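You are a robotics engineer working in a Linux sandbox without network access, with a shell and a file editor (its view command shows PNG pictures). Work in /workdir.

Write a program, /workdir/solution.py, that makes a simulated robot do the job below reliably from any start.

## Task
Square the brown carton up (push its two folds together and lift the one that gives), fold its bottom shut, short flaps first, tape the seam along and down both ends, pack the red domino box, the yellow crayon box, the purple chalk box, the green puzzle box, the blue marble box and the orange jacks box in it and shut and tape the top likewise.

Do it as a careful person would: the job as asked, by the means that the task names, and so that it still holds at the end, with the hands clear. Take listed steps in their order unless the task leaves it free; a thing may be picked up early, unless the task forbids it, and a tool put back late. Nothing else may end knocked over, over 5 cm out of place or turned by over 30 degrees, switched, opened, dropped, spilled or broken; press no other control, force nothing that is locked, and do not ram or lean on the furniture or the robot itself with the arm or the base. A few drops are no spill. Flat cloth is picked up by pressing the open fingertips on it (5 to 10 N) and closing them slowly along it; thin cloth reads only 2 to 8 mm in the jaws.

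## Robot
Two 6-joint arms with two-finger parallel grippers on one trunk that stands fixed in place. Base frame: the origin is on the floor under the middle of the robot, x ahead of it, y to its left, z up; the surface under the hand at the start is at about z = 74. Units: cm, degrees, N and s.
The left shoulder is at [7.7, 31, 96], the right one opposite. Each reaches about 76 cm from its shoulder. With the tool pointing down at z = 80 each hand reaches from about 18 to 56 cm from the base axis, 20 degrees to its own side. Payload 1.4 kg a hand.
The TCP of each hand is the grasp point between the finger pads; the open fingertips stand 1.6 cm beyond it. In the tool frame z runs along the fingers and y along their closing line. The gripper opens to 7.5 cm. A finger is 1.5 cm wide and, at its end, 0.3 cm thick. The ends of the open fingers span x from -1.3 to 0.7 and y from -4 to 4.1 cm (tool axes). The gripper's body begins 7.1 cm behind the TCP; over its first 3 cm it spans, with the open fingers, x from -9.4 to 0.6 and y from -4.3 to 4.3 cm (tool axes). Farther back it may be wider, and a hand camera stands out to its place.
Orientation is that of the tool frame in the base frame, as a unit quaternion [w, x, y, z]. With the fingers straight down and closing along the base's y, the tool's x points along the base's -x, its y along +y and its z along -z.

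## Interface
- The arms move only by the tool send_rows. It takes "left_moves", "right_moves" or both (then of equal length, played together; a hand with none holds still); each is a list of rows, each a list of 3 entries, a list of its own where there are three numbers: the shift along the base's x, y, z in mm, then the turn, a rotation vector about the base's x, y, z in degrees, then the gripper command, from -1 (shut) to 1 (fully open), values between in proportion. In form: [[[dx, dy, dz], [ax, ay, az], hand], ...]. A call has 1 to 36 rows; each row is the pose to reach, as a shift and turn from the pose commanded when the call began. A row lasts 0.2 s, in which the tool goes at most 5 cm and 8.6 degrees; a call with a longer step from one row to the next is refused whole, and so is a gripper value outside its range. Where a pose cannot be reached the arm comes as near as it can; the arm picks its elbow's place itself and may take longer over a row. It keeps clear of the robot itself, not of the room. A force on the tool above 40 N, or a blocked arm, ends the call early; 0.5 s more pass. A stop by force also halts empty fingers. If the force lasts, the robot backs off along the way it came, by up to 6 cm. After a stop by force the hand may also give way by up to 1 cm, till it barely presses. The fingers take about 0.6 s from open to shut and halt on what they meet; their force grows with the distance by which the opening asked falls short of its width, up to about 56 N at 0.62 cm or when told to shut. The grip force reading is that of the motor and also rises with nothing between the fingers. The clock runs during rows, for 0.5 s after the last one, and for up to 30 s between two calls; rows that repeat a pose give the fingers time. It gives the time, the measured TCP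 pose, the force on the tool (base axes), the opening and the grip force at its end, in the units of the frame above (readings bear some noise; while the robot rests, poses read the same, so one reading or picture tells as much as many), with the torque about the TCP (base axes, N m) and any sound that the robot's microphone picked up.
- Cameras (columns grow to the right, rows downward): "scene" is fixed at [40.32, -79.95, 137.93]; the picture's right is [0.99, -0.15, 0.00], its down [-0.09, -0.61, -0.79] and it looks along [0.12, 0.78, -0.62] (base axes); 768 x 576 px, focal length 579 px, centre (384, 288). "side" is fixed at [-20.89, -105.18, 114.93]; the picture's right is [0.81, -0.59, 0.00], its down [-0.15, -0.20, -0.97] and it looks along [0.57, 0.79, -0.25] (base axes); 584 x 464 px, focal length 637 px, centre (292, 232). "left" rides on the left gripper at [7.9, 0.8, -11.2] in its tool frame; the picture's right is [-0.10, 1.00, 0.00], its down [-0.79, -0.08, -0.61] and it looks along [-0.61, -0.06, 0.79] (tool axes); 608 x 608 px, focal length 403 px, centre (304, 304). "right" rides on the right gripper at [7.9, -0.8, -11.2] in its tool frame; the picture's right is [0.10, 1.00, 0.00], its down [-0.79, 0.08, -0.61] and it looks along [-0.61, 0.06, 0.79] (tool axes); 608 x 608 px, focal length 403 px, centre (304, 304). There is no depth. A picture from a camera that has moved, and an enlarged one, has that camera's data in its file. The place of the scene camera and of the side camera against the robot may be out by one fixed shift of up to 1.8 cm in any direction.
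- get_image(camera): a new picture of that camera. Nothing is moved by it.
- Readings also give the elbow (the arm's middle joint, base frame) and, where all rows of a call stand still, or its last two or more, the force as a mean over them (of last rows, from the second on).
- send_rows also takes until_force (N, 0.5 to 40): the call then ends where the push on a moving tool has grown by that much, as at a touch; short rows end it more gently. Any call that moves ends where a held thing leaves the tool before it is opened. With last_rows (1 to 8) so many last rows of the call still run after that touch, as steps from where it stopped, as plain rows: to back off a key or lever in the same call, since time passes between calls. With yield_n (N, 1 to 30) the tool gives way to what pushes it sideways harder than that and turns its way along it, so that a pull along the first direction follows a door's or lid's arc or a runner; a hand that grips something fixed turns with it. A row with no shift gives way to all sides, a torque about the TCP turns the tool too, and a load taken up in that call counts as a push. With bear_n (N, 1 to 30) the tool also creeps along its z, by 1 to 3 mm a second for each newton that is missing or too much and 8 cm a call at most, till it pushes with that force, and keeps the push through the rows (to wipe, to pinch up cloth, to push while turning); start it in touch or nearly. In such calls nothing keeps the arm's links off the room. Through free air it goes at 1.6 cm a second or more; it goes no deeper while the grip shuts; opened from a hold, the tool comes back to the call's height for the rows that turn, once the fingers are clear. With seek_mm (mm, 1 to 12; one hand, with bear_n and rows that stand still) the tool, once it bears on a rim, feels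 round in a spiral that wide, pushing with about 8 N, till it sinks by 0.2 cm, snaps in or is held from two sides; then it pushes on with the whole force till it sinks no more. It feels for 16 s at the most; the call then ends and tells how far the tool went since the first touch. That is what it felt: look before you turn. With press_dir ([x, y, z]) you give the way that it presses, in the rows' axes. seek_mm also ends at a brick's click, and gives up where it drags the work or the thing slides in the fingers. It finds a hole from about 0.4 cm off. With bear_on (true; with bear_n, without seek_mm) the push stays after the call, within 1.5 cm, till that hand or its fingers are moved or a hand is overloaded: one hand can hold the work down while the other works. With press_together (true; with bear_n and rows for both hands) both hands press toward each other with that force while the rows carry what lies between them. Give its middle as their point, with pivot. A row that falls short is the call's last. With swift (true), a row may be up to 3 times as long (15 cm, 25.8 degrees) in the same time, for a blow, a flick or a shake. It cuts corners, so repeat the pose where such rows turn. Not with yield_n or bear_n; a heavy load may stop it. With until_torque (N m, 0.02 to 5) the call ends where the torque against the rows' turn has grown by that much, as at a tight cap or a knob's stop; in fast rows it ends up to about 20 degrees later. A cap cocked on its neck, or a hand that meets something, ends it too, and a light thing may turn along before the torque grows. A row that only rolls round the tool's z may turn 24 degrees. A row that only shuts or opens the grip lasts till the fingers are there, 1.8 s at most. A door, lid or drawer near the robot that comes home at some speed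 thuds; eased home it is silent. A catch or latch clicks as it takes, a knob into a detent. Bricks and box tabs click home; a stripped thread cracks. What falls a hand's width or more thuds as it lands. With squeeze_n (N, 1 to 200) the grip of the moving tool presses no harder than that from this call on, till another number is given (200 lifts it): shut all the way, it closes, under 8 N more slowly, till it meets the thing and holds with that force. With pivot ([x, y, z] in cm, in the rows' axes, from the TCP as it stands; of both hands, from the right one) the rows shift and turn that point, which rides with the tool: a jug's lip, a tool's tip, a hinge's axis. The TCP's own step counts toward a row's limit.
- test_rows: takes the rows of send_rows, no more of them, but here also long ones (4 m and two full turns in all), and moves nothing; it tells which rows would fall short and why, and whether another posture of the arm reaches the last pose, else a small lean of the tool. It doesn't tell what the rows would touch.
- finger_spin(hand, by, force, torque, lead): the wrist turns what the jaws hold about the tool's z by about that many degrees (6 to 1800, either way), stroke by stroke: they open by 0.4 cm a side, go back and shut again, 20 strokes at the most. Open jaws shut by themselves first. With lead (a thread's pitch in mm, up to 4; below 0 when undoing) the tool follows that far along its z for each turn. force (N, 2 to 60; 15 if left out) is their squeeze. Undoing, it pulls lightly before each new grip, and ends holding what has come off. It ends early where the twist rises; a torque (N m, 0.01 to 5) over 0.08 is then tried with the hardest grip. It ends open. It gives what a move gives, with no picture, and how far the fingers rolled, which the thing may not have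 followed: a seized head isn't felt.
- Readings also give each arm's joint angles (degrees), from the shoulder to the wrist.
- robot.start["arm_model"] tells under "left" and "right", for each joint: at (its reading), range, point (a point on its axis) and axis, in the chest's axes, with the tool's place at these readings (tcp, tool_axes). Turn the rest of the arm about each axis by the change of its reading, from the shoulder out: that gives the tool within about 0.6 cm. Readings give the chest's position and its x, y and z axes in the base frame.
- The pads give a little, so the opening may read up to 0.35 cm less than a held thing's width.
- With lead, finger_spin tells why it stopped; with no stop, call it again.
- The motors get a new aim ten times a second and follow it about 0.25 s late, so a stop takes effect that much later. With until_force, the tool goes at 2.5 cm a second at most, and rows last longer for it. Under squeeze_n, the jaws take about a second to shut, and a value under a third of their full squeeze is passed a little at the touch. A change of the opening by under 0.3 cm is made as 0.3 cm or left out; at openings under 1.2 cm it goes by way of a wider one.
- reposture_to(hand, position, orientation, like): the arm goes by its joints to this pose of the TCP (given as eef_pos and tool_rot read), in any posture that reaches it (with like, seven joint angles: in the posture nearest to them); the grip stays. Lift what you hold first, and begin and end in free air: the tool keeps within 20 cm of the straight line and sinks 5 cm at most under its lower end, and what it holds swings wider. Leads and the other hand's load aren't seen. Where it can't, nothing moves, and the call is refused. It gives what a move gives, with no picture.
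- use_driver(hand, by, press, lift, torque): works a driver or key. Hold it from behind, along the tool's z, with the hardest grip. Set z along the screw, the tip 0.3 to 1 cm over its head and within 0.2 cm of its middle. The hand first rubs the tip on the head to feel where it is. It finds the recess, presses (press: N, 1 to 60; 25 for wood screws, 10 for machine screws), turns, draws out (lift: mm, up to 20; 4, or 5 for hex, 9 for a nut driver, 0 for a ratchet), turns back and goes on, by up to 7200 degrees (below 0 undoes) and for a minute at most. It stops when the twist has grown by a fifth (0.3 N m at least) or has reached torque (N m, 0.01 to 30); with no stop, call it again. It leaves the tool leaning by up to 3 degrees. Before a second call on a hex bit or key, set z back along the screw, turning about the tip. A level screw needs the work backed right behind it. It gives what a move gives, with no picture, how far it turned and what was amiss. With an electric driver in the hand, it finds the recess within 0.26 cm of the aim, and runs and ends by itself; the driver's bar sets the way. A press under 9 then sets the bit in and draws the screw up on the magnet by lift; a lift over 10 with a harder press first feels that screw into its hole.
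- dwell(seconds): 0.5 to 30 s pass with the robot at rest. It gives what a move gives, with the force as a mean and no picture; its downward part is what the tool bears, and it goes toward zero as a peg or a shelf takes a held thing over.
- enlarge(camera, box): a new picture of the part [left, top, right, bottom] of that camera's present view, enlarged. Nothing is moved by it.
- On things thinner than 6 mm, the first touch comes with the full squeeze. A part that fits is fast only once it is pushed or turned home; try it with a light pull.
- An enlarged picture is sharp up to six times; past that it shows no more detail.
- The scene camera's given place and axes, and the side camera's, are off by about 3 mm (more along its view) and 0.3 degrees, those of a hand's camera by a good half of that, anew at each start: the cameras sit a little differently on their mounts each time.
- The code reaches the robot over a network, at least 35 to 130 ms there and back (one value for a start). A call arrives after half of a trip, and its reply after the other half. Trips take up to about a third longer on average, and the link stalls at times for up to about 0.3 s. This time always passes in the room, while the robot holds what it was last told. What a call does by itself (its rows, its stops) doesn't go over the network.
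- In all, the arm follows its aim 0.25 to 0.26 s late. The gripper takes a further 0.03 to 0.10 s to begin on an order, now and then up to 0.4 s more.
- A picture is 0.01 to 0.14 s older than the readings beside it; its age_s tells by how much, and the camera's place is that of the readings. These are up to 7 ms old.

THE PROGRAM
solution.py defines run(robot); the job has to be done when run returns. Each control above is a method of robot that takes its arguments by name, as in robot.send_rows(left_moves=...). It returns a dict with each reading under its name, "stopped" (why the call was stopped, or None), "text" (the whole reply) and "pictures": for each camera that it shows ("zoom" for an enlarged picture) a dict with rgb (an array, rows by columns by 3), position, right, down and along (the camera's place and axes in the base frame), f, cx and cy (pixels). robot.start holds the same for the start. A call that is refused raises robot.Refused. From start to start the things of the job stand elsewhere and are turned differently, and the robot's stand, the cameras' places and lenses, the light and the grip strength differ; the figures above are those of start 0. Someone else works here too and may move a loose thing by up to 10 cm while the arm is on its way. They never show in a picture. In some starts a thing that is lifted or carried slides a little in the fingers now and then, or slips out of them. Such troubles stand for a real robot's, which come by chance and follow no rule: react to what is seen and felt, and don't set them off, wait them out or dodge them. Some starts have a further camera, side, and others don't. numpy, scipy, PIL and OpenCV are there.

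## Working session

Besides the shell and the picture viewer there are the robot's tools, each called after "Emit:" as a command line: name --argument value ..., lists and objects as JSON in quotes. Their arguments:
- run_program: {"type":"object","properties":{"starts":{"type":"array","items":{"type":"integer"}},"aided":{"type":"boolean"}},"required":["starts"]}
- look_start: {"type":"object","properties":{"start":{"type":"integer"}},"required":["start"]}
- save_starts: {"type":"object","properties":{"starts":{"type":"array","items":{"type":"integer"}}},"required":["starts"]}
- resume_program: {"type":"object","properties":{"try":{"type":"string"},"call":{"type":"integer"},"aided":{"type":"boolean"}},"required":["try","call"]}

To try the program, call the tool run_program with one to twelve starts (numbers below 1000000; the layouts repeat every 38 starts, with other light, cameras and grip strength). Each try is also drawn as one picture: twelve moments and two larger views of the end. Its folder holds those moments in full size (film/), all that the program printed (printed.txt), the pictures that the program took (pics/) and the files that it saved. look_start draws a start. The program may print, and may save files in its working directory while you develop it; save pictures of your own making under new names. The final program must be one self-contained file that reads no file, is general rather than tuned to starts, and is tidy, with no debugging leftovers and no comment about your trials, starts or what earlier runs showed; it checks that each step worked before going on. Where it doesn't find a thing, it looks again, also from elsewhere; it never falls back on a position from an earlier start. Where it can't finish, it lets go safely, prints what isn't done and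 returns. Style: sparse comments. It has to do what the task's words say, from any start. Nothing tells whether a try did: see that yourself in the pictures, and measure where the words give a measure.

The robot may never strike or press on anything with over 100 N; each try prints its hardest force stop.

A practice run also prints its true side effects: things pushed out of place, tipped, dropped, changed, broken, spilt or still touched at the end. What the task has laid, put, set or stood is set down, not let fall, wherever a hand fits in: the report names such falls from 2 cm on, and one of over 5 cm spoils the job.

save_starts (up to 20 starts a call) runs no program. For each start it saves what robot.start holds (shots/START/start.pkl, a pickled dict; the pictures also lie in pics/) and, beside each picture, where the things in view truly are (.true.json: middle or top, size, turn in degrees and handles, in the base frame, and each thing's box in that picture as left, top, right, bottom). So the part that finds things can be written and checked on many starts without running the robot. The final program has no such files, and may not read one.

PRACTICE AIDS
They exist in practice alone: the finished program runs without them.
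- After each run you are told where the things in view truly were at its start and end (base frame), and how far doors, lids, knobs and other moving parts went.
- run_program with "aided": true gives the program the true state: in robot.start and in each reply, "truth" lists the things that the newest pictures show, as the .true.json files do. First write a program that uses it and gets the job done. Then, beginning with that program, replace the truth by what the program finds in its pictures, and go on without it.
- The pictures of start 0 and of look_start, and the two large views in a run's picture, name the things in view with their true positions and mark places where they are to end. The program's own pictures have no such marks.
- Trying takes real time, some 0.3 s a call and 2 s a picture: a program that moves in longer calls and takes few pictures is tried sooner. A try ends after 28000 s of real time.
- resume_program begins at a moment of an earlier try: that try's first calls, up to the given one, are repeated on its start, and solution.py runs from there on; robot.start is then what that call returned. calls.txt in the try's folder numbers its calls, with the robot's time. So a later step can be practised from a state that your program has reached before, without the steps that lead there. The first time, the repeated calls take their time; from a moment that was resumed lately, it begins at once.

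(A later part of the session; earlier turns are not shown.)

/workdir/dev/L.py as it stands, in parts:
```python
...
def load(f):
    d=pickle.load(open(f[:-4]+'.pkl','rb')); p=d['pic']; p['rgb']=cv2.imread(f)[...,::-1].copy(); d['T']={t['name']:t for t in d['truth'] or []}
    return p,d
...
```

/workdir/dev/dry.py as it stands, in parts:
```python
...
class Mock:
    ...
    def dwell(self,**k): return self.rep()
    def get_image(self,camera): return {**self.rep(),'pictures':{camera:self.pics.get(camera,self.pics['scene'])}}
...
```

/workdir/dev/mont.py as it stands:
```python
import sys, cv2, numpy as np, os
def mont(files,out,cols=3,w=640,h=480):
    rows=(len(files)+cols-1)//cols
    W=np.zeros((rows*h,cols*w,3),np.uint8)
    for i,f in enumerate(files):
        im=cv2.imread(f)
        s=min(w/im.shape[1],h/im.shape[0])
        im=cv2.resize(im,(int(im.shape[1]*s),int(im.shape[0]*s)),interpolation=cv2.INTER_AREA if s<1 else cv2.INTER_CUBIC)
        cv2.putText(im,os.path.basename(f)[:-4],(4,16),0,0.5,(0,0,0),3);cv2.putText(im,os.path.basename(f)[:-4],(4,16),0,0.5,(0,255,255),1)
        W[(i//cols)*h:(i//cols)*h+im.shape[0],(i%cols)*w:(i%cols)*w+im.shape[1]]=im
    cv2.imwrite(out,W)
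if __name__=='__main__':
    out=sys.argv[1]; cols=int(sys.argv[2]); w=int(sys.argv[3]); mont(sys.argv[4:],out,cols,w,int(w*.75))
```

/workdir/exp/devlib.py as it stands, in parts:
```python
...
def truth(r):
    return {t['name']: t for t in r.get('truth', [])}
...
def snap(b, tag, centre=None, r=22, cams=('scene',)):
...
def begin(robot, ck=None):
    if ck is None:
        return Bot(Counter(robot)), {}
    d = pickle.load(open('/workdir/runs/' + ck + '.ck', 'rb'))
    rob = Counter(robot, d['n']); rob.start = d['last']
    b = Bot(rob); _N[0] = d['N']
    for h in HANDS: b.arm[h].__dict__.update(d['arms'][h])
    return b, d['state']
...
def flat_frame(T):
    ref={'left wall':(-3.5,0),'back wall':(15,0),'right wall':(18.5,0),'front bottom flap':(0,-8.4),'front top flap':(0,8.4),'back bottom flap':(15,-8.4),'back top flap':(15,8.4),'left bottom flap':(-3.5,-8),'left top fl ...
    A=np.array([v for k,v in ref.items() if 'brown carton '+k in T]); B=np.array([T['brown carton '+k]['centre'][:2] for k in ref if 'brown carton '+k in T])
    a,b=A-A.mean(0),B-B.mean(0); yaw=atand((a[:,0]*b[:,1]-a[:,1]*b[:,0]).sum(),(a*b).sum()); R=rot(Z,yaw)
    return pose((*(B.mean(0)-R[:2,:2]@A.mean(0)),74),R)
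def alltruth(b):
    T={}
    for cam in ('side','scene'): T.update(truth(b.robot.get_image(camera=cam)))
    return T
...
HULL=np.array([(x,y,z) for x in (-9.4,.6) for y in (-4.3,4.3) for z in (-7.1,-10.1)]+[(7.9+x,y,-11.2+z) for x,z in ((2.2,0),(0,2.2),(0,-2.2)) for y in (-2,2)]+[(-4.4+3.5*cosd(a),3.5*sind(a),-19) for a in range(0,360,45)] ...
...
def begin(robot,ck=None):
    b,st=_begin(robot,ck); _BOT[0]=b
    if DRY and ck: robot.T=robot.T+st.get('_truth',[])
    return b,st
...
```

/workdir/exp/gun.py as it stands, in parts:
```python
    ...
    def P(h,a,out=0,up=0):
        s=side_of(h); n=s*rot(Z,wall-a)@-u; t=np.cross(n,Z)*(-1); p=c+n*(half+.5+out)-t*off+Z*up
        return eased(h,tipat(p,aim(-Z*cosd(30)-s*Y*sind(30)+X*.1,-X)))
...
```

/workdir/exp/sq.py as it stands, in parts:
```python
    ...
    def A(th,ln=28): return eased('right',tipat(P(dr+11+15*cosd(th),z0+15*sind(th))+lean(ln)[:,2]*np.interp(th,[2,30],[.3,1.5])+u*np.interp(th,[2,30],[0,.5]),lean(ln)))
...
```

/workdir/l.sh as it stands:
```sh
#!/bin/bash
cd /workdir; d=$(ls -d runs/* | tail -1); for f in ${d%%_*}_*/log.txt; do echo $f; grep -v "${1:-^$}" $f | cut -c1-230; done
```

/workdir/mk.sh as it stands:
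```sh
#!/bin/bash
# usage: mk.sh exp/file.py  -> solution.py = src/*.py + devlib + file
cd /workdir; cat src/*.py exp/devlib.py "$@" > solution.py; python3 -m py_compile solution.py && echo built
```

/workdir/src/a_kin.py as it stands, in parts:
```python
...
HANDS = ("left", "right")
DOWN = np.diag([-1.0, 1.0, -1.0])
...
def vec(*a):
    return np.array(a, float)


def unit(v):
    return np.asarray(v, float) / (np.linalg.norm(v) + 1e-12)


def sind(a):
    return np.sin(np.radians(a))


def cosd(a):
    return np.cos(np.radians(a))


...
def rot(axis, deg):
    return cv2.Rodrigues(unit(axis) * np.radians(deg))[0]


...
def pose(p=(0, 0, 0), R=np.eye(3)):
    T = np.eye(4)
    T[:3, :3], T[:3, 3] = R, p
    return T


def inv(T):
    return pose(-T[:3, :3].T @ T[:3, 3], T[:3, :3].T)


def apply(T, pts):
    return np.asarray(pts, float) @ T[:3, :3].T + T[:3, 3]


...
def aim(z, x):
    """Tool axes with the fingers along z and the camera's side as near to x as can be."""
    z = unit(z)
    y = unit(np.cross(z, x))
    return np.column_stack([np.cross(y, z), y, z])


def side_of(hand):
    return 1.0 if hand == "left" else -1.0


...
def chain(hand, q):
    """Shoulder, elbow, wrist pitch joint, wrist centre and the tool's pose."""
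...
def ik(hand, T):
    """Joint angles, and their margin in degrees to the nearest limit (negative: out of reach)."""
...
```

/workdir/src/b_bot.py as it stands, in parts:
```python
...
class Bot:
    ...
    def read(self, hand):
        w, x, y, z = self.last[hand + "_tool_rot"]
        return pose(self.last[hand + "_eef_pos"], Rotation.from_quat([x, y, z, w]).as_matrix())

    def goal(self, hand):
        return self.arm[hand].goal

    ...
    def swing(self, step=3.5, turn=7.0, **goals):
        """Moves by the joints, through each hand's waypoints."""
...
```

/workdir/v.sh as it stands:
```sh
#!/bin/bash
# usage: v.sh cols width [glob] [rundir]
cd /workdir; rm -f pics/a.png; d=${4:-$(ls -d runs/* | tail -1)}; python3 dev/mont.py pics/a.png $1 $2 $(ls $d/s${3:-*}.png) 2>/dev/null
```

```bash
cd /workdir; ./l.sh TRUE; ./v.sh 3 560
```

```text
runs/045_start8/log.txt
on to 11.5,-5.9 f -3.0,0.0 -> [11.3  0.1 -5.6] y -0.1  
up to 11.3,-5.9 f -5.0,1.0 -> [11.   0.3 -5.1] y -0.2  
up to 11.0,-3.9 f -5.0,1.0 -> [11.   0.2 -3.7] y -0.3 rip 
up to 11.0,-1.9 f -5.0,1.0 -> [11.   0.2 -1.8] y -0.5 rip 
up to 11.0,-0.4 f -5.0,1.0 -> [10.9  0.3  0.2] y -0.6  
edge to 10.6,0.8 f -5.0,0.0 -> [ 6.1 -1.6  1.8] y 0.3 rip 
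over to 10.1,1.8 f -1.0,0.0 -> [8.5 0.2 1.7] y 0.2  
over to 8.9,1.8 f 0.0,0.0 -> [8.8 0.5 2. ] y -0.1  
press to 8.9,1.6 f -1.5,-5.0 -> [ 8.6 -0.5  1.5] y 0.2  
top to 7.5,1.6 f -2.0,-7.0 -> [ 6.4 -0.6  1.4] y 0.5 rip 
top to 5.5,1.4 f -2.0,-7.0 -> [ 4.1 -0.1  1.4] y 0.6 rip 
top to 4.0,1.4 f -2.0,-7.0 -> [2.6 0.3 1.4] y 0.4  
top to 2.0,1.4 f -2.0,-7.0 -> [0.7 0.2 1.6] y 0.3 rip ([35.9, -13.3, 86.1], -89.0, 90) 88.1 90.3
top to 0.0,1.6 f -2.0,-7.0 -> [-0.8 -0.4  1.6] y 0.6  
top to -2.0,1.6 f -2.0,-7.0 -> [-3.4 -0.1  1.6] y 0.7 rip 
tilt40 to -2.0,1.6 f 0.0,-5.0 -> [-2.3  0.6  1.8] y 0.3  
tilt48 to -2.0,1.6 f 0.0,-5.0 -> [-1.6  1.3  3.1] y -0.5  
tilt54 to -2.0,1.6 f 0.0,-5.0 -> [-1.3  1.4  4.2] y -1.3  
tilt60 to -2.0,1.6 f 0.0,-5.0 -> [-0.9  1.5  5.5] y -2.0  
tilt66 to -2.0,1.6 f 0.0,-5.0 -> [-0.2  1.6  6.7] y -2.0  
lift to -2.0,4.6 f 0.0,0.0 -> [-0.3  0.6  7.1] y -2.0  
away to 8.0,10.6 f 0.0,0.0 -> [ 8.1 -1.5 10.3] y -2.0 snap 
  GUN [41.9, -62.5, 76.9] -117.0 0
CHECKPOINT laid call 311
  turn 25.0 [ 43.14 -14.74  90.61] -105 [-3.41 -2.43  2.07] [ 1.78 -0.03 -0.14]
  turn 50.0 [ 42.04 -14.22  90.68] -137 [-3.45  1.97 -5.63] [ 0.46  0.02 -0.19]
  turn 75.0 [ 39.7  -13.18  90.67] -148 [-2.95  1.97 -5.8 ] [ 0.55  0.05 -0.09]
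  turn 100.0 [ 38.87 -11.92  90.67] -172 [-2.59  1.98 -6.24] [ 0.54 -0.07  0.01]
  turn 120.0 [ 39.27 -12.67  90.68] -172 [-0.    0.14 -0.29] [ 0.14  0.33 -0.15]
  turn 140.0 [ 39.27 -12.67  90.68] -172 [ 0.05  0.08 -0.23] [ 0.07  0.35 -0.17]
  turn 160.0 [ 39.28 -12.67  90.68] -172 [-0.03 -0.03 -0.18] [-0.02  0.25 -0.1 ]
  turn 180.0 [ 39.28 -12.67  90.68] -172 [ 0.25 -0.02 -0.05] [0.17 0.03 0.03]
CHECKPOINT turned call 356
```

View /workdir/pics/a.png

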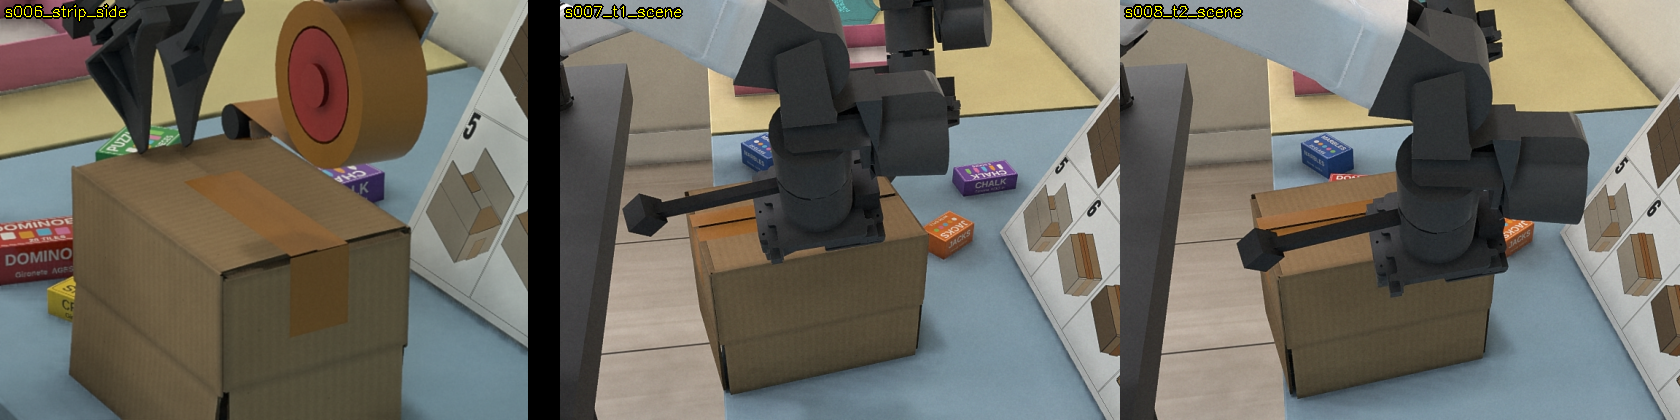

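```bash
cd /workdir; cat > dev/clear.py <<'EOF'
import numpy as np, sys
exec(open('/workdir/src/a_kin.py').read())
ROLLER=vec(15.0,-5.8,2.9)
def gun_pose(B,hold,x,z,phi,y=0):
    s=-B[:3,0]; a=-Z*cosd(phi)+s*sind(phi); c=-np.cross(s,Z)
    R=np.column_stack([a,np.cross(c,a),c]); return pose(apply(B,(x,y,z))-R@ROLLER,R)@hold
HAND=np.array([(0,0,0,.9),(-1.5,0,-2.5,2),(-3,0,-5,3),(-2,2.5,-8.5,2.7),(-2,-2.5,-8.5,2.7),(-7,2.5,-8.5,2.7),(-7,-2.5,-8.5,2.7),(-4.4,0,-12,3.6),(-4.4,0,-16.6,4),(7.9,0,-11.2,2),(4,0,-12,1),(1,0,-13,1)])
GUN=np.array([(15,-5.8,1.5,1.5),(15,-5.8,4.3,1.5)]+[(4.1+3*cosd(a),.3+3*sind(a),2.9,3.1) for a in range(0,360,60)]+[(a,-2,2.1,2) for a in (-4,-7,-10,-14)])
def balls(h,T):
    q,m=ik(h,T); s,e,p,w,_=chain(h,q); out=[np.c_[apply(T,HAND[:,:3]),HAND[:,3]]]
    for a,b,r,n in ((s,e,4.2,7),(e,p,3.7,7),(p,w,4.2,3)): out.append(np.c_[np.linspace(a,b,n),np.full(n,r)])
    return np.vstack(out),m
def dist(A,B): return (np.linalg.norm(A[:,None,:3]-B[None,:,:3],axis=2)-A[:,None,3]-B[None,:,3]).min()
if __name__=='__main__':
  rng=np.random.default_rng(0)
  for lean in (15,35):
   hold=pose((-4.5,-1.9,2.1),aim(-Z*cosd(lean)+X*sind(lean),X))
   for top in (90.6,83.1):
    for cx,cy,yaw in ((44,-13,0),(44,-24,0),(44,-32,0),(44,-18,15),(44,-26,15),(45,-22,30),(46,-22,45)):
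        B=pose((cx,cy,top),rot(Z,yaw-90)); R=[]; mr=99
        for x,z,phi in ((12.4,-6,12),(8,2,12),(-3,2,0),(-8,2,-25),(-12.4,1,-38),(-12.4,-5,-38)):
            T=gun_pose(B,hold,x,z,phi); bb,m=balls('right',T); mr=min(mr,m); R+=[bb,np.c_[apply(T@inv(hold),GUN[:,:3]),GUN[:,3]]]
        R=np.vstack(R)
        def score(p):
            u,v,az,ln,sp=p; z=-Z*cosd(ln)+rot(Z,az)@X*sind(ln); Rr=aim(z,rot(z,sp)@-X)
            T=pose(apply(B,(np.clip(u,-10,10),np.sign(v)*np.clip(abs(v),2,6.8),0))-Rr[:,2]*1.6,Rr); L,m=balls('left',T)
            Lb=apply(inv(B),L[1:,:3]); d=np.maximum(np.abs(Lb-(0,0,-8))-(11.3,7.8,8),0); box=(np.linalg.norm(d,axis=1)-L[1:,3]).min()
            return min(dist(L,R),(m-8)/2+3,box+4,(75-ln)/3)
        c=rng.uniform((-10,-7,-120,10,-90),(10,7,20,72,90),(500,5)); c=c[np.argsort([-score(p) for p in c])[:3]]
        best=min((minimize(lambda p:-score(p),p,method='Nelder-Mead',options=dict(maxfev=300,initial_simplex=p+np.vstack([np.zeros(5),np.diag([3,2,15,10,20])]))) for p in c),key=lambda r:r.fun)
        print(lean,top,(cx,cy,yaw),'right margin',round(mr),'clear',round(-best.fun,1),best.x.round(0))
EOF
python3 dev/clear.py
```

```text
15 90.6 (44, -13, 0) right margin 20 clear 3.4 [ -7. -10. -33.  65. 115.]
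15 90.6 (44, -24, 0) right margin 27 clear 3.6 [-8. -8.  4. 64. 91.]
15 90.6 (44, -32, 0) right margin 34 clear 2.9 [  4.  -8. -27.  66. -37.]
15 90.6 (44, -18, 15) right margin 33 clear 4.1 [  -9.    9. -107.   63.  -67.]
15 90.6 (44, -26, 15) right margin 37 clear 3.6 [-11.   7. -95.  64.  30.]
15 90.6 (45, -22, 30) right margin 32 clear 4.4 [  -9.   10. -101.   62.   37.]
15 90.6 (46, -22, 45) right margin 23 clear 4.7 [  -9.    9. -110.   59.   92.]
15 83.1 (44, -13, 0) right margin 21 clear 2.6 [  2.  -1.   9.  64. 101.]
15 83.1 (44, -24, 0) right margin 27 clear 4.5 [  5.  -8. -25.  61. 162.]
15 83.1 (44, -32, 0) right margin 34 clear 1.6 [  6.  -6. -39.  70.   1.]
15 83.1 (44, -18, 15) right margin 33 clear 2.2 [-10.  10. -89.  68.   4.]
15 83.1 (44, -26, 15) right margin 37 clear 3.6 [-11.   9. -97.  64.  19.]
15 83.1 (45, -22, 30) right margin 27 clear 4.4 [  -9.    9. -105.   62.   58.]
15 83.1 (46, -22, 45) right margin 12 clear 4.7 [  -9.    7. -108.   61.   37.]
35 90.6 (44, -13, 0) right margin -46 clear 4.4 [-10.  -8. -39.  62. 135.]
35 90.6 (44, -24, 0) right margin 8 clear 4.6 [-10.  -7. -23.  61.  76.]
35 90.6 (44, -32, 0) right margin 32 clear 4.8 [ -5.  -7. -29.  61. 121.]
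35 90.6 (44, -18, 15) right margin 23 clear 3.7 [  4.  -8.   3.  64. -53.]
35 90.6 (44, -26, 15) right margin 35 clear 4.5 [ -6.  -9. -11.  62. 104.]
35 90.6 (45, -22, 30) right margin 17 clear 4.4 [  -9.    8. -105.   62.   79.]
35 90.6 (46, -22, 45) right margin -18 clear 4.7 [ -10.   10. -115.   61.  -87.]
35 83.1 (44, -13, 0) right margin -25 clear 4.5 [-24. -10. -27.  62. 123.]
35 83.1 (44, -24, 0) right margin 28 clear 5.3 [  4.  -8. -11.  59. -43.]
35 83.1 (44, -32, 0) right margin 32 clear 4.8 [  1.  -9. -50.  61. 131.]
35 83.1 (44, -18, 15) right margin 31 clear 5.3 [  3. -10.  -7.  59. 165.]
35 83.1 (44, -26, 15) right margin 35 clear 4.5 [ -4.  -7. -14.  62. 119.]
35 83.1 (45, -22, 30) right margin 41 clear 4.5 [  -9.   16. -107.   62.   73.]
35 83.1 (46, -22, 45) right margin 8 clear 4.7 [ -5.  16. -97.  61.  38.]
```

```bash
cd /workdir; cat dev/L.py; cat dev/layouts.py | head -40; cat dev/topview.py | head -30; ls pics; ls shots/8 shots/8/pics; python3 -c "
import json,glob
d=json.load(open(glob.glob('/workdir/shots/8/pics/*scene.true.json')[0])); d=d if isinstance(d,list) else d['things']
for t in d[:4]: print(t)
"
```

```text
import glob as _g
exec(''.join(open(f).read() for f in sorted(_g.glob('/workdir/src/*.py'))))
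np.set_printoptions(precision=2, suppress=True, linewidth=200)
import pickle, json, glob, os, sys
def load(f):
    d=pickle.load(open(f[:-4]+'.pkl','rb')); p=d['pic']; p['rgb']=cv2.imread(f)[...,::-1].copy(); d['T']={t['name']:t for t in d['truth'] or []}
    return p,d
def loadj(f):
    p={k:(np.array(v) if isinstance(v,list) else v) for k,v in json.load(open(f[:-4]+'.json')).items()}; p['rgb']=cv2.imread(f)[...,::-1].copy(); return p
def warp(p,T,xr,yr,s=30,grid=True):
    xs=np.arange(xr[0],xr[1],1/s); ys=np.arange(yr[1],yr[0],-1/s)
    U,V=np.meshgrid(xs,ys)
    uv=project(p,apply(T,np.stack([U,V,0*U],-1)))
    im=cv2.remap(p['rgb'],uv[...,0].astype(np.float32)-.5,uv[...,1].astype(np.float32)-.5,cv2.INTER_CUBIC)
    if grid:
        for x in range(int(np.ceil(xr[0])),int(xr[1])+1):
            for y in range(int(np.ceil(yr[0])),int(yr[1])+1):
                c=(int((x-xr[0])*s),int((yr[1]-y)*s))
                cv2.circle(im,c,2 if x%5==0 and y%5==0 else 1,(255,255,255) if x%5==0 and y%5==0 else (0,255,0),-1)
                if x%5==0 and y%5==0: cv2.putText(im,f'{x},{y}',(c[0]+3,c[1]-3),0,0.35,(255,255,255),1)
    return im
def save(name,im): cv2.imwrite('/workdir/pics/'+name+'.png',np.ascontiguousarray(im[...,::-1]))
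def jac(h,q):
    T=fk(h,q); J=np.zeros((6,6))
    for i in range(6):
        d=np.zeros(6); d[i]=.01; U=fk(h,q+d)
        J[:3,i]=(U[:3,3]-T[:3,3])/100/np.radians(.01); J[3:,i]=to_rotvec(U[:3,:3]@T[:3,:3].T)/.01
    return J
exec(open('/workdir/dev/L.py').read())
def truths(s):
    T={}
    for f in glob.glob(f'/workdir/shots/{s}/pics/*.true.json'):
        d=json.load(open(f)); d=d if isinstance(d,list) else d.get('things',d)
        for t in d: T.setdefault(t['name'],t)
    return T
def carton_frame(T):
    ref={'left wall':(-3.5,0),'back wall':(15,0),'right wall':(18.5,0),'front bottom flap':(0,-8.4),'front top flap':(0,8.4),'back bottom flap':(15,-8.4),'back top flap':(15,8.4),'left bottom flap':(-3.5,-8),'left top flap':(-3.5,8),'right bottom flap':(18.5,-8),'right top flap':(18.5,8)}
    A=np.array([v for k,v in ref.items() if 'brown carton '+k in T]); B=np.array([T['brown carton '+k]['centre'][:2] for k in ref if 'brown carton '+k in T])
    a,b=A-A.mean(0),B-B.mean(0); yaw=atand((a[:,0]*b[:,1]-a[:,1]*b[:,0]).sum(),(a*b).sum()); R=rot(Z,yaw)
    return pose((*(B.mean(0)-R[:2,:2]@A.mean(0)),74),R)
if __name__=='__main__':
    S=2.0; W=np.zeros((190*5,300*8,3),np.uint8)
    xs=np.arange(100,5,-1/S); ys=np.arange(55,-95,-1/S); Xg,Yg=np.meshgrid(xs,ys,indexing='ij'); Pw=np.stack([Xg,Yg,74+0*Xg],-1)
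    for s in range(38):
        d=pickle.load(open(f'/workdir/shots/{s}/start.pkl','rb')); im=np.zeros((190,300,3),np.uint8)+40
        for cam,p in d['pictures'].items():
            uv=project(p,Pw); w=cv2.remap(p['rgb'],uv[...,0].astype('f4'),uv[...,1].astype('f4'),cv2.INTER_LINEAR).astype(int)
            im[(w[...,2]>w[...,0]*1.15+4)&(w[...,2]>70)]=(120,160,200)
        px=lambda P: np.round(np.c_[(55-P[:,1])*S,(100-P[:,0])*S]).astype('i4')
        T=truths(s); C=carton_frame(T)
        cv2.fillPoly(im,[px(apply(C,[(-11,-12,0),(26,-12,0),(26,12,0),(-11,12,0)]))],(170,120,60))
        for k,t in T.items():
            if 'size' in t and 'carton' not in k:
                L,Wd=t['size'][:2]; P=apply(pose(t['centre'],rot(Z,t['yaw'])),np.array([(-1,-1,0),(1,-1,0),(1,1,0),(-1,1,0)])*(L/2,Wd/2,0))
                cv2.polylines(im,[px(P)],True,(255,255,255) if 'box' not in k else (255,0,0),1+('box' in k))
        for x in (30,50,70): cv2.line(im,(0,int((100-x)*S)),(300,int((100-x)*S)),(255,255,0),1)
        for y in (-30,0,30): cv2.line(im,(int((55-y)*S),0),(int((55-y)*S),190),(255,255,0),1)
        cv2.putText(im,str(s),(3,185),0,.7,(0,255,0),2); im[:,-2:]=0
        W[s//8*190:s//8*190+190,s%8*300:s%8*300+300]=im
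    save('a',W)
import pickle, numpy as np, cv2, sys
def proj(p,P):
    d=np.asarray(P,float)-np.asarray(p['position'])
    z=d@np.asarray(p['along'])
    return np.stack([p['cx']+p['f']*(d@np.asarray(p['right']))/z, p['cy']+p['f']*(d@np.asarray(p['down']))/z],-1), z
def top(p,z=74,xr=(10,100),yr=(-90,60),res=0.25):
    xs=np.arange(xr[1],xr[0],-res); ys=np.arange(yr[1],yr[0],-res)
    X,Y=np.meshgrid(xs,ys,indexing='ij')
    uv,zz=proj(p,np.stack([X,Y,np.full_like(X,z)],-1))
    uv[zz<1]=-100
    return cv2.remap(p['rgb'],uv[...,0].astype(np.float32)-.5,uv[...,1].astype(np.float32)-.5,cv2.INTER_LINEAR)
if __name__=='__main__':
    for k,rng in enumerate([range(0,20),range(20,38)]):
        W=np.zeros((360*5,600*4,3),np.uint8)
        for i,s in enumerate(rng):
            d=pickle.load(open(f'shots/{s}/start.pkl','rb'))
            im=top(d['pictures']['scene'])
            for x in range(20,100,20):
                cv2.line(im,(0,int((100-x)*4)),(600,int((100-x)*4)),(255,255,0),1)
            for y in range(-80,60,20):
                cv2.line(im,(int((60-y)*4),0),(int((60-y)*4),360),(255,255,0) if y else (255,0,0),1)
            cv2.putText(im,str(s),(5,25),0,1,(255,0,0),2)
            W[(i//4)*360:(i//4+1)*360,(i%4)*600:(i%4+1)*600]=im
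        cv2.imwrite(f'pics/top{k}.png',W[...,::-1])
a.png
m0.png
m1.png
top0.png
top1.png
shots/8:
pics
start.pkl

shots/8/pics:
000_left.json
000_left.png
000_left.true.json
000_right.json
000_right.png
000_right.true.json
000_scene.json
000_scene.png
000_scene.true.json
000_side.json
000_side.png
000_side.true.json
{'name': 'brown carton', 'centre': [43.2, -19.4, 74.2], 'size': [22.0, 9.1, 0.4], 'yaw': -92.0, 'tilt': 0, 'foot_top_z': [74.0, 74.3]}
{'name': 'red domino box', 'centre': [41.5, 15.8, 75.7], 'size': [10.0, 4.8, 3.4], 'yaw': -13.0, 'tilt': 0, 'foot_top_z': [74.0, 77.4], 'box': [334, 212, 348, 240]}
{'name': 'brown carton inside', 'top': [39.2, -19.3, 81.8], 'size': [20.8, 13.8], 'yaw': -92.0}
{'name': 'yellow crayon box', 'centre': [42.1, 4.5, 75.1], 'size': [9.2, 5.2, 2.2], 'yaw': 111.0, 'tilt': 0, 'foot_top_z': [74.0, 76.2], 'box': [348, 246, 398, 284]}
```

```bash
cd /workdir; python3 dev/layouts.py
```

```text
(no output)
```

View /workdir/pics/a.png

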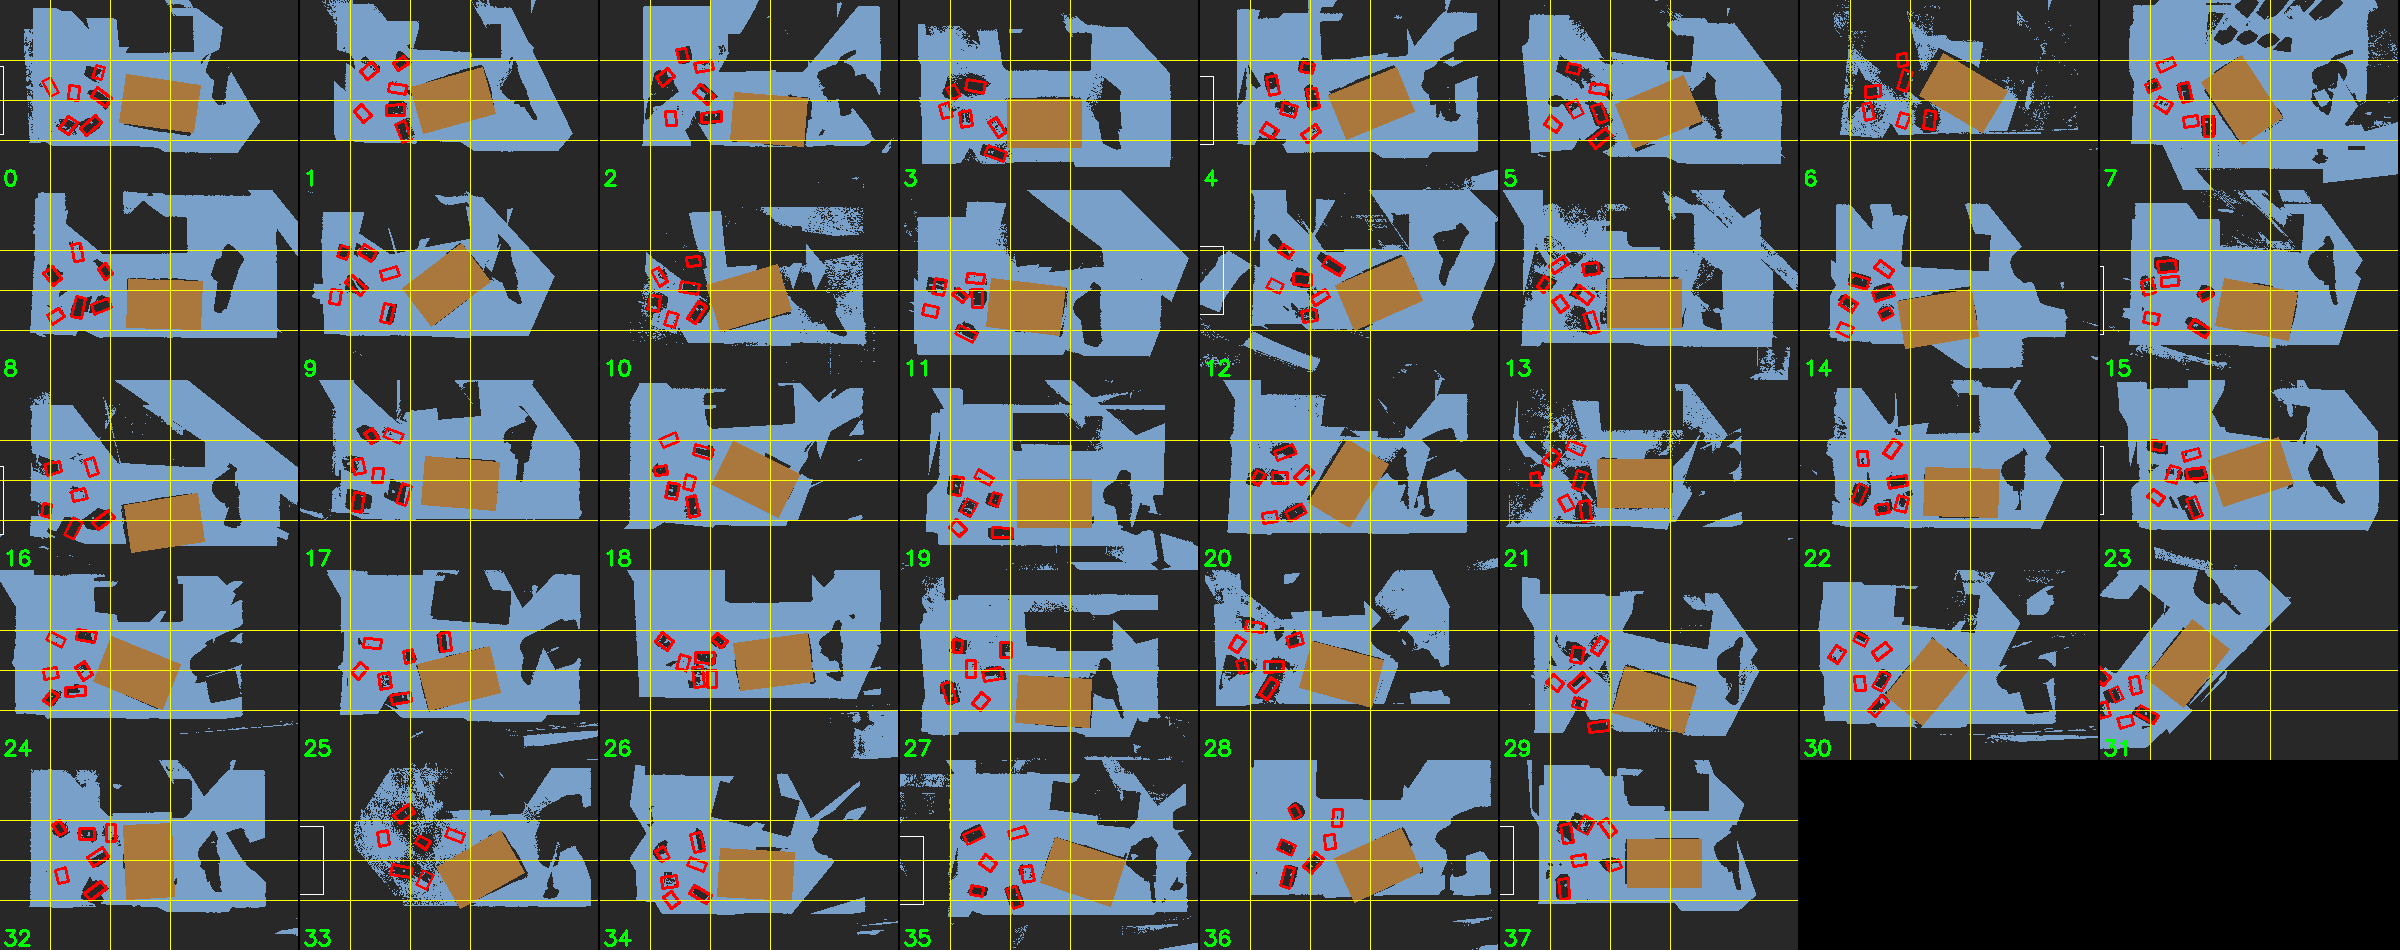

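```bash
cd /workdir; cat > exp/e24.py <<'EOF'
CAM=vec(7.9,0,-11.2); ALONG=unit(vec(-.61,0,.79))
def main(robot):
    b,_=begin(robot); T=alltruth(b) if 'side' in robot.start['pictures'] else truth(robot.get_image(camera='scene')); T.update(truth(robot.start))
    C=flat_frame(T); mid=apply(C,(7.5,0,0)); rng=np.random.default_rng(5)
    home={h:b.goal(h) for h in HANDS}; snap(b,'start',cams=HANDS)
    park={'left':pose((22,52,98),DOWN),'right':pose((20,-55,98),DOWN)}
    b.swing(**park); snap(b,'all',cams=('scene',)); snap(b,'zoom',mid,r=24,cams=('scene',))
    for h in HANDS:
        s=side_of(h); P=[]
        while len(P)<16:
            p=rng.uniform((24,-45 if s<0 else -15,92),(56,8 if s<0 else 25,118)); d=unit(mid+rng.normal(0,3,3)*(1,1,0)-p)
            if not 27<np.linalg.norm(mid-p)<55: continue
            R=rot(d,rng.uniform(-180,180))@aim(d,X)@aim(ALONG,X).T; U=pose(p-R@CAM,R); q,m=ik(h,U)
            if m>10 and U[2,3]>84 and U[0,3]<58 and apply(U,HULL)[:,2].min()>84 and apply(U,HULL)[:,0].max()<60 and chain(h,q)[3][0]>20 and abs(q[5])<100 and abs(q[4]-90)<60: P.append((q[5],U))
        for _,U in sorted(P,key=lambda t:t[0]):
            b.swing(**{h:U}); b.robot.dwell(seconds=.5); b.last=b.robot.dwell(seconds=.5); snap(b,'cal',cams=(h,))
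        b.swing(**{h:park[h]})
EOF
./mk.sh exp/e24.py; for s in 0 8 17 22; do python3 dev/dry.py $s; done
```

```text
built
dry ok
dry ok
dry ok
dry ok
```

Emit:
run_program --starts '[8,17,22]' --aided true

```text
start 8: the program ran to its end; ended at 157 s after 138 calls; force stops 0; side effects: none; picture: runs/046_start8/film.png
truly, at the start (base frame, cm): brown carton middle [43.2, -19.4, 74.2], turned -92.0 degrees; red domino box middle [41.5, 15.8, 75.7], turned -13.0 degrees; brown carton inside top [39.2, -19.3, 81.8], turned -92.0 degrees; yellow crayon box middle [42.1, 4.5, 75.1], turned 111.0 degrees; purple chalk box middle [69.0, 16.5, 75.3], turned -173.0 degrees; green puzzle box middle [57.2, 28.9, 75.8], turned 40.0 degrees; blue marble box middle [37.2, 27.4, 75.8], turned -57.0 degrees; orange jacks box middle [59.5, 2.6, 75.5], turned -144.0 degrees; brown carton left bottom flap middle [35.3, -15.7, 74.8], turned to 0.0 degrees (shut 90.0, open 0.0); brown carton front bottom flap middle [34.8, -19.1, 74.2], turned to 0.0 degrees (shut 90.0, open 0.0); brown carton left wall middle [43.3, -15.9, 74.8], turned to 2.0 degrees (shut 90.0, open 0.0); brown carton back bottom flap middle [34.3, -34.1, 75.1], turned to 0.0 degrees (shut 90.0, open 0.0); brown carton back wall middle [42.7, -34.4, 75.1], turned to 178.0 degrees (shut 90.0, open 0.0); brown carton left top flap middle [51.3, -16.2, 74.8], turned to 0.0 degrees (shut 90.0, open 0.0); brown carton front top flap middle [51.6, -19.7, 74.2], turned to 0.0 degrees (shut 90.0, open 0.0); brown carton right bottom flap middle [34.6, -37.7, 74.4], turned to -0.0 degrees (shut 90.0, open 0.0)
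truly, at the end (base frame, cm): brown carton middle [43.2, -19.4, 74.2], turned -92.0 degrees; red domino box middle [41.5, 15.8, 75.7], turned -13.0 degrees; brown carton inside top [39.2, -19.3, 81.8], turned -92.0 degrees; yellow crayon box middle [42.1, 4.5, 75.1], turned 111.0 degrees; purple chalk box middle [69.0, 16.5, 75.3], turned -173.0 degrees; green puzzle box middle [57.2, 28.9, 75.8], turned 40.0 degrees; blue marble box middle [37.2, 27.4, 75.8], turned -57.0 degrees; orange jacks box middle [59.5, 2.6, 75.5], turned -144.0 degrees; brown carton right bottom flap middle [34.6, -37.7, 74.4], turned to -0.0 degrees (shut 90.0, open 0.0); brown carton back bottom flap middle [34.3, -34.1, 75.1], turned to 0.0 degrees (shut 90.0, open 0.0); brown carton right wall middle [42.6, -37.9, 74.4], turned to 2.0 degrees (shut 90.0, open 0.0); brown carton back wall middle [42.7, -34.4, 75.1], turned to 178.0 degrees (shut 90.0, open 0.0); pink gift tray middle [50.0, 62.8, 76.5], turned -90.0 degrees; red tape gun middle [53.3, -58.1, 76.9], turned -13.0 degrees; brown carton right top flap middle [50.6, -38.2, 74.4], turned to -0.0 degrees (shut 90.0, open 0.0); brown carton back top flap middle [51.1, -34.7, 75.1], turned to 0.0 degrees (shut 90.0, open 0.0)
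truly, parts that move: brown carton left bottom flap turns from 90 (shut) to 0 (open) degrees: 0 at the start, 0 to 0 on the way, 0 at the end; brown carton front bottom flap turns from 90 (shut) to 0 (open) degrees: 0 at the start, 0 to 0 on the way, 0 at the end; brown carton left wall turns from 90 (shut) to 0 (open) degrees: 2 at the start, 2 to 2 on the way, 2 at the end; brown carton back bottom flap turns from 90 (shut) to 0 (open) degrees: 0 at the start, 0 to 0 on the way, 0 at the end; brown carton back wall turns from 90 (shut) to 0 (open) degrees: 178 at the start, 178 to 178 on the way, 178 at the end; brown carton left top flap turns from 90 (shut) to 0 (open) degrees: 0 at the start, 0 to 0 on the way, 0 at the end; brown carton front top flap turns from 90 (shut) to 0 (open) degrees: 0 at the start, 0 to 0 on the way, 0 at the end; brown carton right bottom flap turns from 90 (shut) to 0 (open) degrees: -0 at the start, -0 to -0 on the way, -0 at the end

start 17: the program ran to its end; ended at 152 s after 138 calls; force stops 0; side effects: none; picture: runs/046_start17/film.png
truly, at the start (base frame, cm): brown carton middle [49.2, -17.6, 74.2], turned -95.0 degrees; red domino box middle [43.0, 3.4, 75.7], turned 163.0 degrees; brown carton inside top [45.3, -17.3, 81.8], turned -95.0 degrees; yellow crayon box middle [39.2, 26.2, 75.1], turned -10.0 degrees; purple chalk box middle [72.4, 8.5, 75.3], turned -113.0 degrees; green puzzle box middle [57.0, 26.0, 75.8], turned 12.0 degrees; blue marble box middle [52.5, 16.2, 75.8], turned 175.0 degrees; orange jacks box middle [72.2, 19.3, 75.5], turned -147.0 degrees; brown carton front bottom flap middle [40.8, -16.9, 74.2], turned to 0.0 degrees (shut 90.0, open 0.0); brown carton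 left bottom flap middle [41.5, -13.4, 74.8], turned to 0.0 degrees (shut 90.0, open 0.0); brown carton back bottom flap middle [39.6, -31.8, 75.1], turned to 0.0 degrees (shut 90.0, open 0.0); brown carton left wall middle [49.5, -14.1, 74.8], turned to 2.0 degrees (shut 90.0, open 0.0); brown carton right bottom flap middle [39.7, -35.4, 74.4], turned to -0.0 degrees (shut 90.0, open 0.0); brown carton back wall middle [48.0, -32.5, 75.1], turned to 178.0 degrees (shut 90.0, open 0.0); brown carton right wall middle [47.7, -36.0, 74.4], turned to 2.0 degrees (shut 90.0, open 0.0); brown carton left top flap middle [57.5, -14.7, 74.8], turned to 0.0 degrees (shut 90.0, open 0.0)
truly, at the end (base frame, cm): red domino box middle [43.0, 3.4, 75.7], turned 163.0 degrees; brown carton inside top [45.3, -17.3, 81.8], turned -95.0 degrees; yellow crayon box middle [39.2, 26.2, 75.1], turned -10.0 degrees; purple chalk box middle [72.4, 8.5, 75.3], turned -113.0 degrees; green puzzle box middle [57.0, 26.0, 75.8], turned 12.0 degrees; blue marble box middle [52.5, 16.2, 75.8], turned 175.0 degrees; orange jacks box middle [72.2, 19.3, 75.5], turned -147.0 degrees; brown carton right bottom flap middle [39.7, -35.4, 74.4], turned to -0.0 degrees (shut 90.0, open 0.0); brown carton back bottom flap middle [39.6, -31.8, 75.1], turned to 0.0 degrees (shut 90.0, open 0.0); brown carton right wall middle [47.7, -36.0, 74.4], turned to 2.0 degrees (shut 90.0, open 0.0); brown carton back wall middle [48.0, -32.5, 75.1], turned to 178.0 degrees (shut 90.0, open 0.0); pink gift tray middle [55.0, 62.8, 76.5], turned -90.0 degrees
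truly, parts that move: brown carton front bottom flap turns from 90 (shut) to 0 (open) degrees: 0 at the start, 0 to 0 on the way, 0 at the end; brown carton left bottom flap turns from 90 (shut) to 0 (open) degrees: 0 at the start, 0 to 0 on the way, 0 at the end; brown carton back bottom flap turns from 90 (shut) to 0 (open) degrees: 0 at the start, 0 to 0 on the way, 0 at the end; brown carton left wall turns from 90 (shut) to 0 (open) degrees: 2 at the start, 2 to 2 on the way, 2 at the end; brown carton right bottom flap turns from 90 (shut) to 0 (open) degrees: -0 at the start, -0 to -0 on the way, -0 at the end; brown carton back wall turns from 90 (shut) to 0 (open) degrees: 178 at the start, 178 to 178 on the way, 178 at the end; brown carton right wall turns from 90 (shut) to 0 (open) degrees: 2 at the start, 2 to 2 on the way, 2 at the end; brown carton left top flap turns from 90 (shut) to 0 (open) degrees: 0 at the start, 0 to 0 on the way, 0 at the end

start 22: the program ran to its end; ended at 151 s after 138 calls; force stops 0; side effects: none; picture: runs/046_start22/film.png
truly, at the start (base frame, cm): brown carton middle [44.2, -18.0, 74.2], turned -92.0 degrees; red domino box middle [42.9, 25.5, 75.7], turned 156.0 degrees; brown carton inside top [40.3, -17.9, 81.8], turned -92.0 degrees; yellow crayon box middle [49.2, 6.4, 75.1], turned -82.0 degrees; purple chalk box middle [65.9, 9.0, 75.3], turned 145.0 degrees; green puzzle box middle [38.2, 4.4, 75.8], turned 165.0 degrees; blue marble box middle [60.9, 23.8, 75.8], turned -178.0 degrees; orange jacks box middle [35.9, 14.1, 75.5], turned -81.0 degrees; brown carton front bottom flap middle [35.9, -17.8, 74.2], turned to 0.0 degrees (shut 90.0, open 0.0); brown carton left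 bottom flap middle [36.4, -14.3, 74.8], turned to 0.0 degrees (shut 90.0, open 0.0); brown carton back bottom flap middle [35.4, -32.7, 75.1], turned to 0.0 degrees (shut 90.0, open 0.0); brown carton left wall middle [44.3, -14.5, 74.8], turned to 2.0 degrees (shut 90.0, open 0.0); brown carton back wall middle [43.8, -33.0, 75.1], turned to 178.0 degrees (shut 90.0, open 0.0); brown carton right bottom flap middle [35.7, -36.3, 74.4], turned to -0.0 degrees (shut 90.0, open 0.0); brown carton right wall middle [43.7, -36.5, 74.4], turned to 2.0 degrees (shut 90.0, open 0.0); brown carton left top flap middle [52.3, -14.7, 74.8], turned to 0.0 degrees (shut 90.0, open 0.0)
truly, at the end (base frame, cm): red domino box middle [42.9, 25.5, 75.7], turned 156.0 degrees; brown carton inside top [40.3, -17.9, 81.8], turned -92.0 degrees; yellow crayon box middle [49.2, 6.4, 75.1], turned -82.0 degrees; purple chalk box middle [65.9, 9.0, 75.3], turned 145.0 degrees; green puzzle box middle [38.2, 4.4, 75.8], turned 165.0 degrees; blue marble box middle [60.9, 23.8, 75.8], turned -178.0 degrees; orange jacks box middle [35.9, 14.1, 75.5], turned -81.0 degrees; brown carton right bottom flap middle [35.7, -36.3, 74.4], turned to -0.0 degrees (shut 90.0, open 0.0); brown carton back bottom flap middle [35.4, -32.7, 75.1], turned to 0.0 degrees (shut 90.0, open 0.0); pink gift tray middle [50.0, 62.8, 76.5], turned -90.0 degrees; red tape gun middle [50.0, -53.9, 76.9], turned 4.0 degrees; brown carton right wall middle [43.7, -36.5, 74.4], turned to 2.0 degrees (shut 90.0, open 0.0); brown carton back wall middle [43.8, -33.0, 75.1], turned to 178.0 degrees (shut 90.0, open 0.0); brown carton right top flap middle [51.7, -36.7, 74.4], turned to -0.0 degrees (shut 90.0, open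 0.0)
truly, parts that move: brown carton front bottom flap turns from 90 (shut) to 0 (open) degrees: 0 at the start, 0 to 0 on the way, 0 at the end; brown carton left bottom flap turns from 90 (shut) to 0 (open) degrees: 0 at the start, 0 to 0 on the way, 0 at the end; brown carton back bottom flap turns from 90 (shut) to 0 (open) degrees: 0 at the start, 0 to 0 on the way, 0 at the end; brown carton left wall turns from 90 (shut) to 0 (open) degrees: 2 at the start, 2 to 2 on the way, 2 at the end; brown carton back wall turns from 90 (shut) to 0 (open) degrees: 178 at the start, 178 to 178 on the way, 178 at the end; brown carton right bottom flap turns from 90 (shut) to 0 (open) degrees: -0 at the start, -0 to -0 on the way, -0 at the end; brown carton right wall turns from 90 (shut) to 0 (open) degrees: 2 at the start, 2 to 2 on the way, 2 at the end; brown carton left top flap turns from 90 (shut) to 0 (open) degrees: 0 at the start, 0 to 0 on the way, 0 at the end
```

```bash
cd /workdir; ./l.sh TRUE; ./v.sh 6 300 '0[0-2]*' runs/046_start8
```

```text
runs/046_start17/log.txt
runs/046_start22/log.txt
runs/046_start8/log.txt
```

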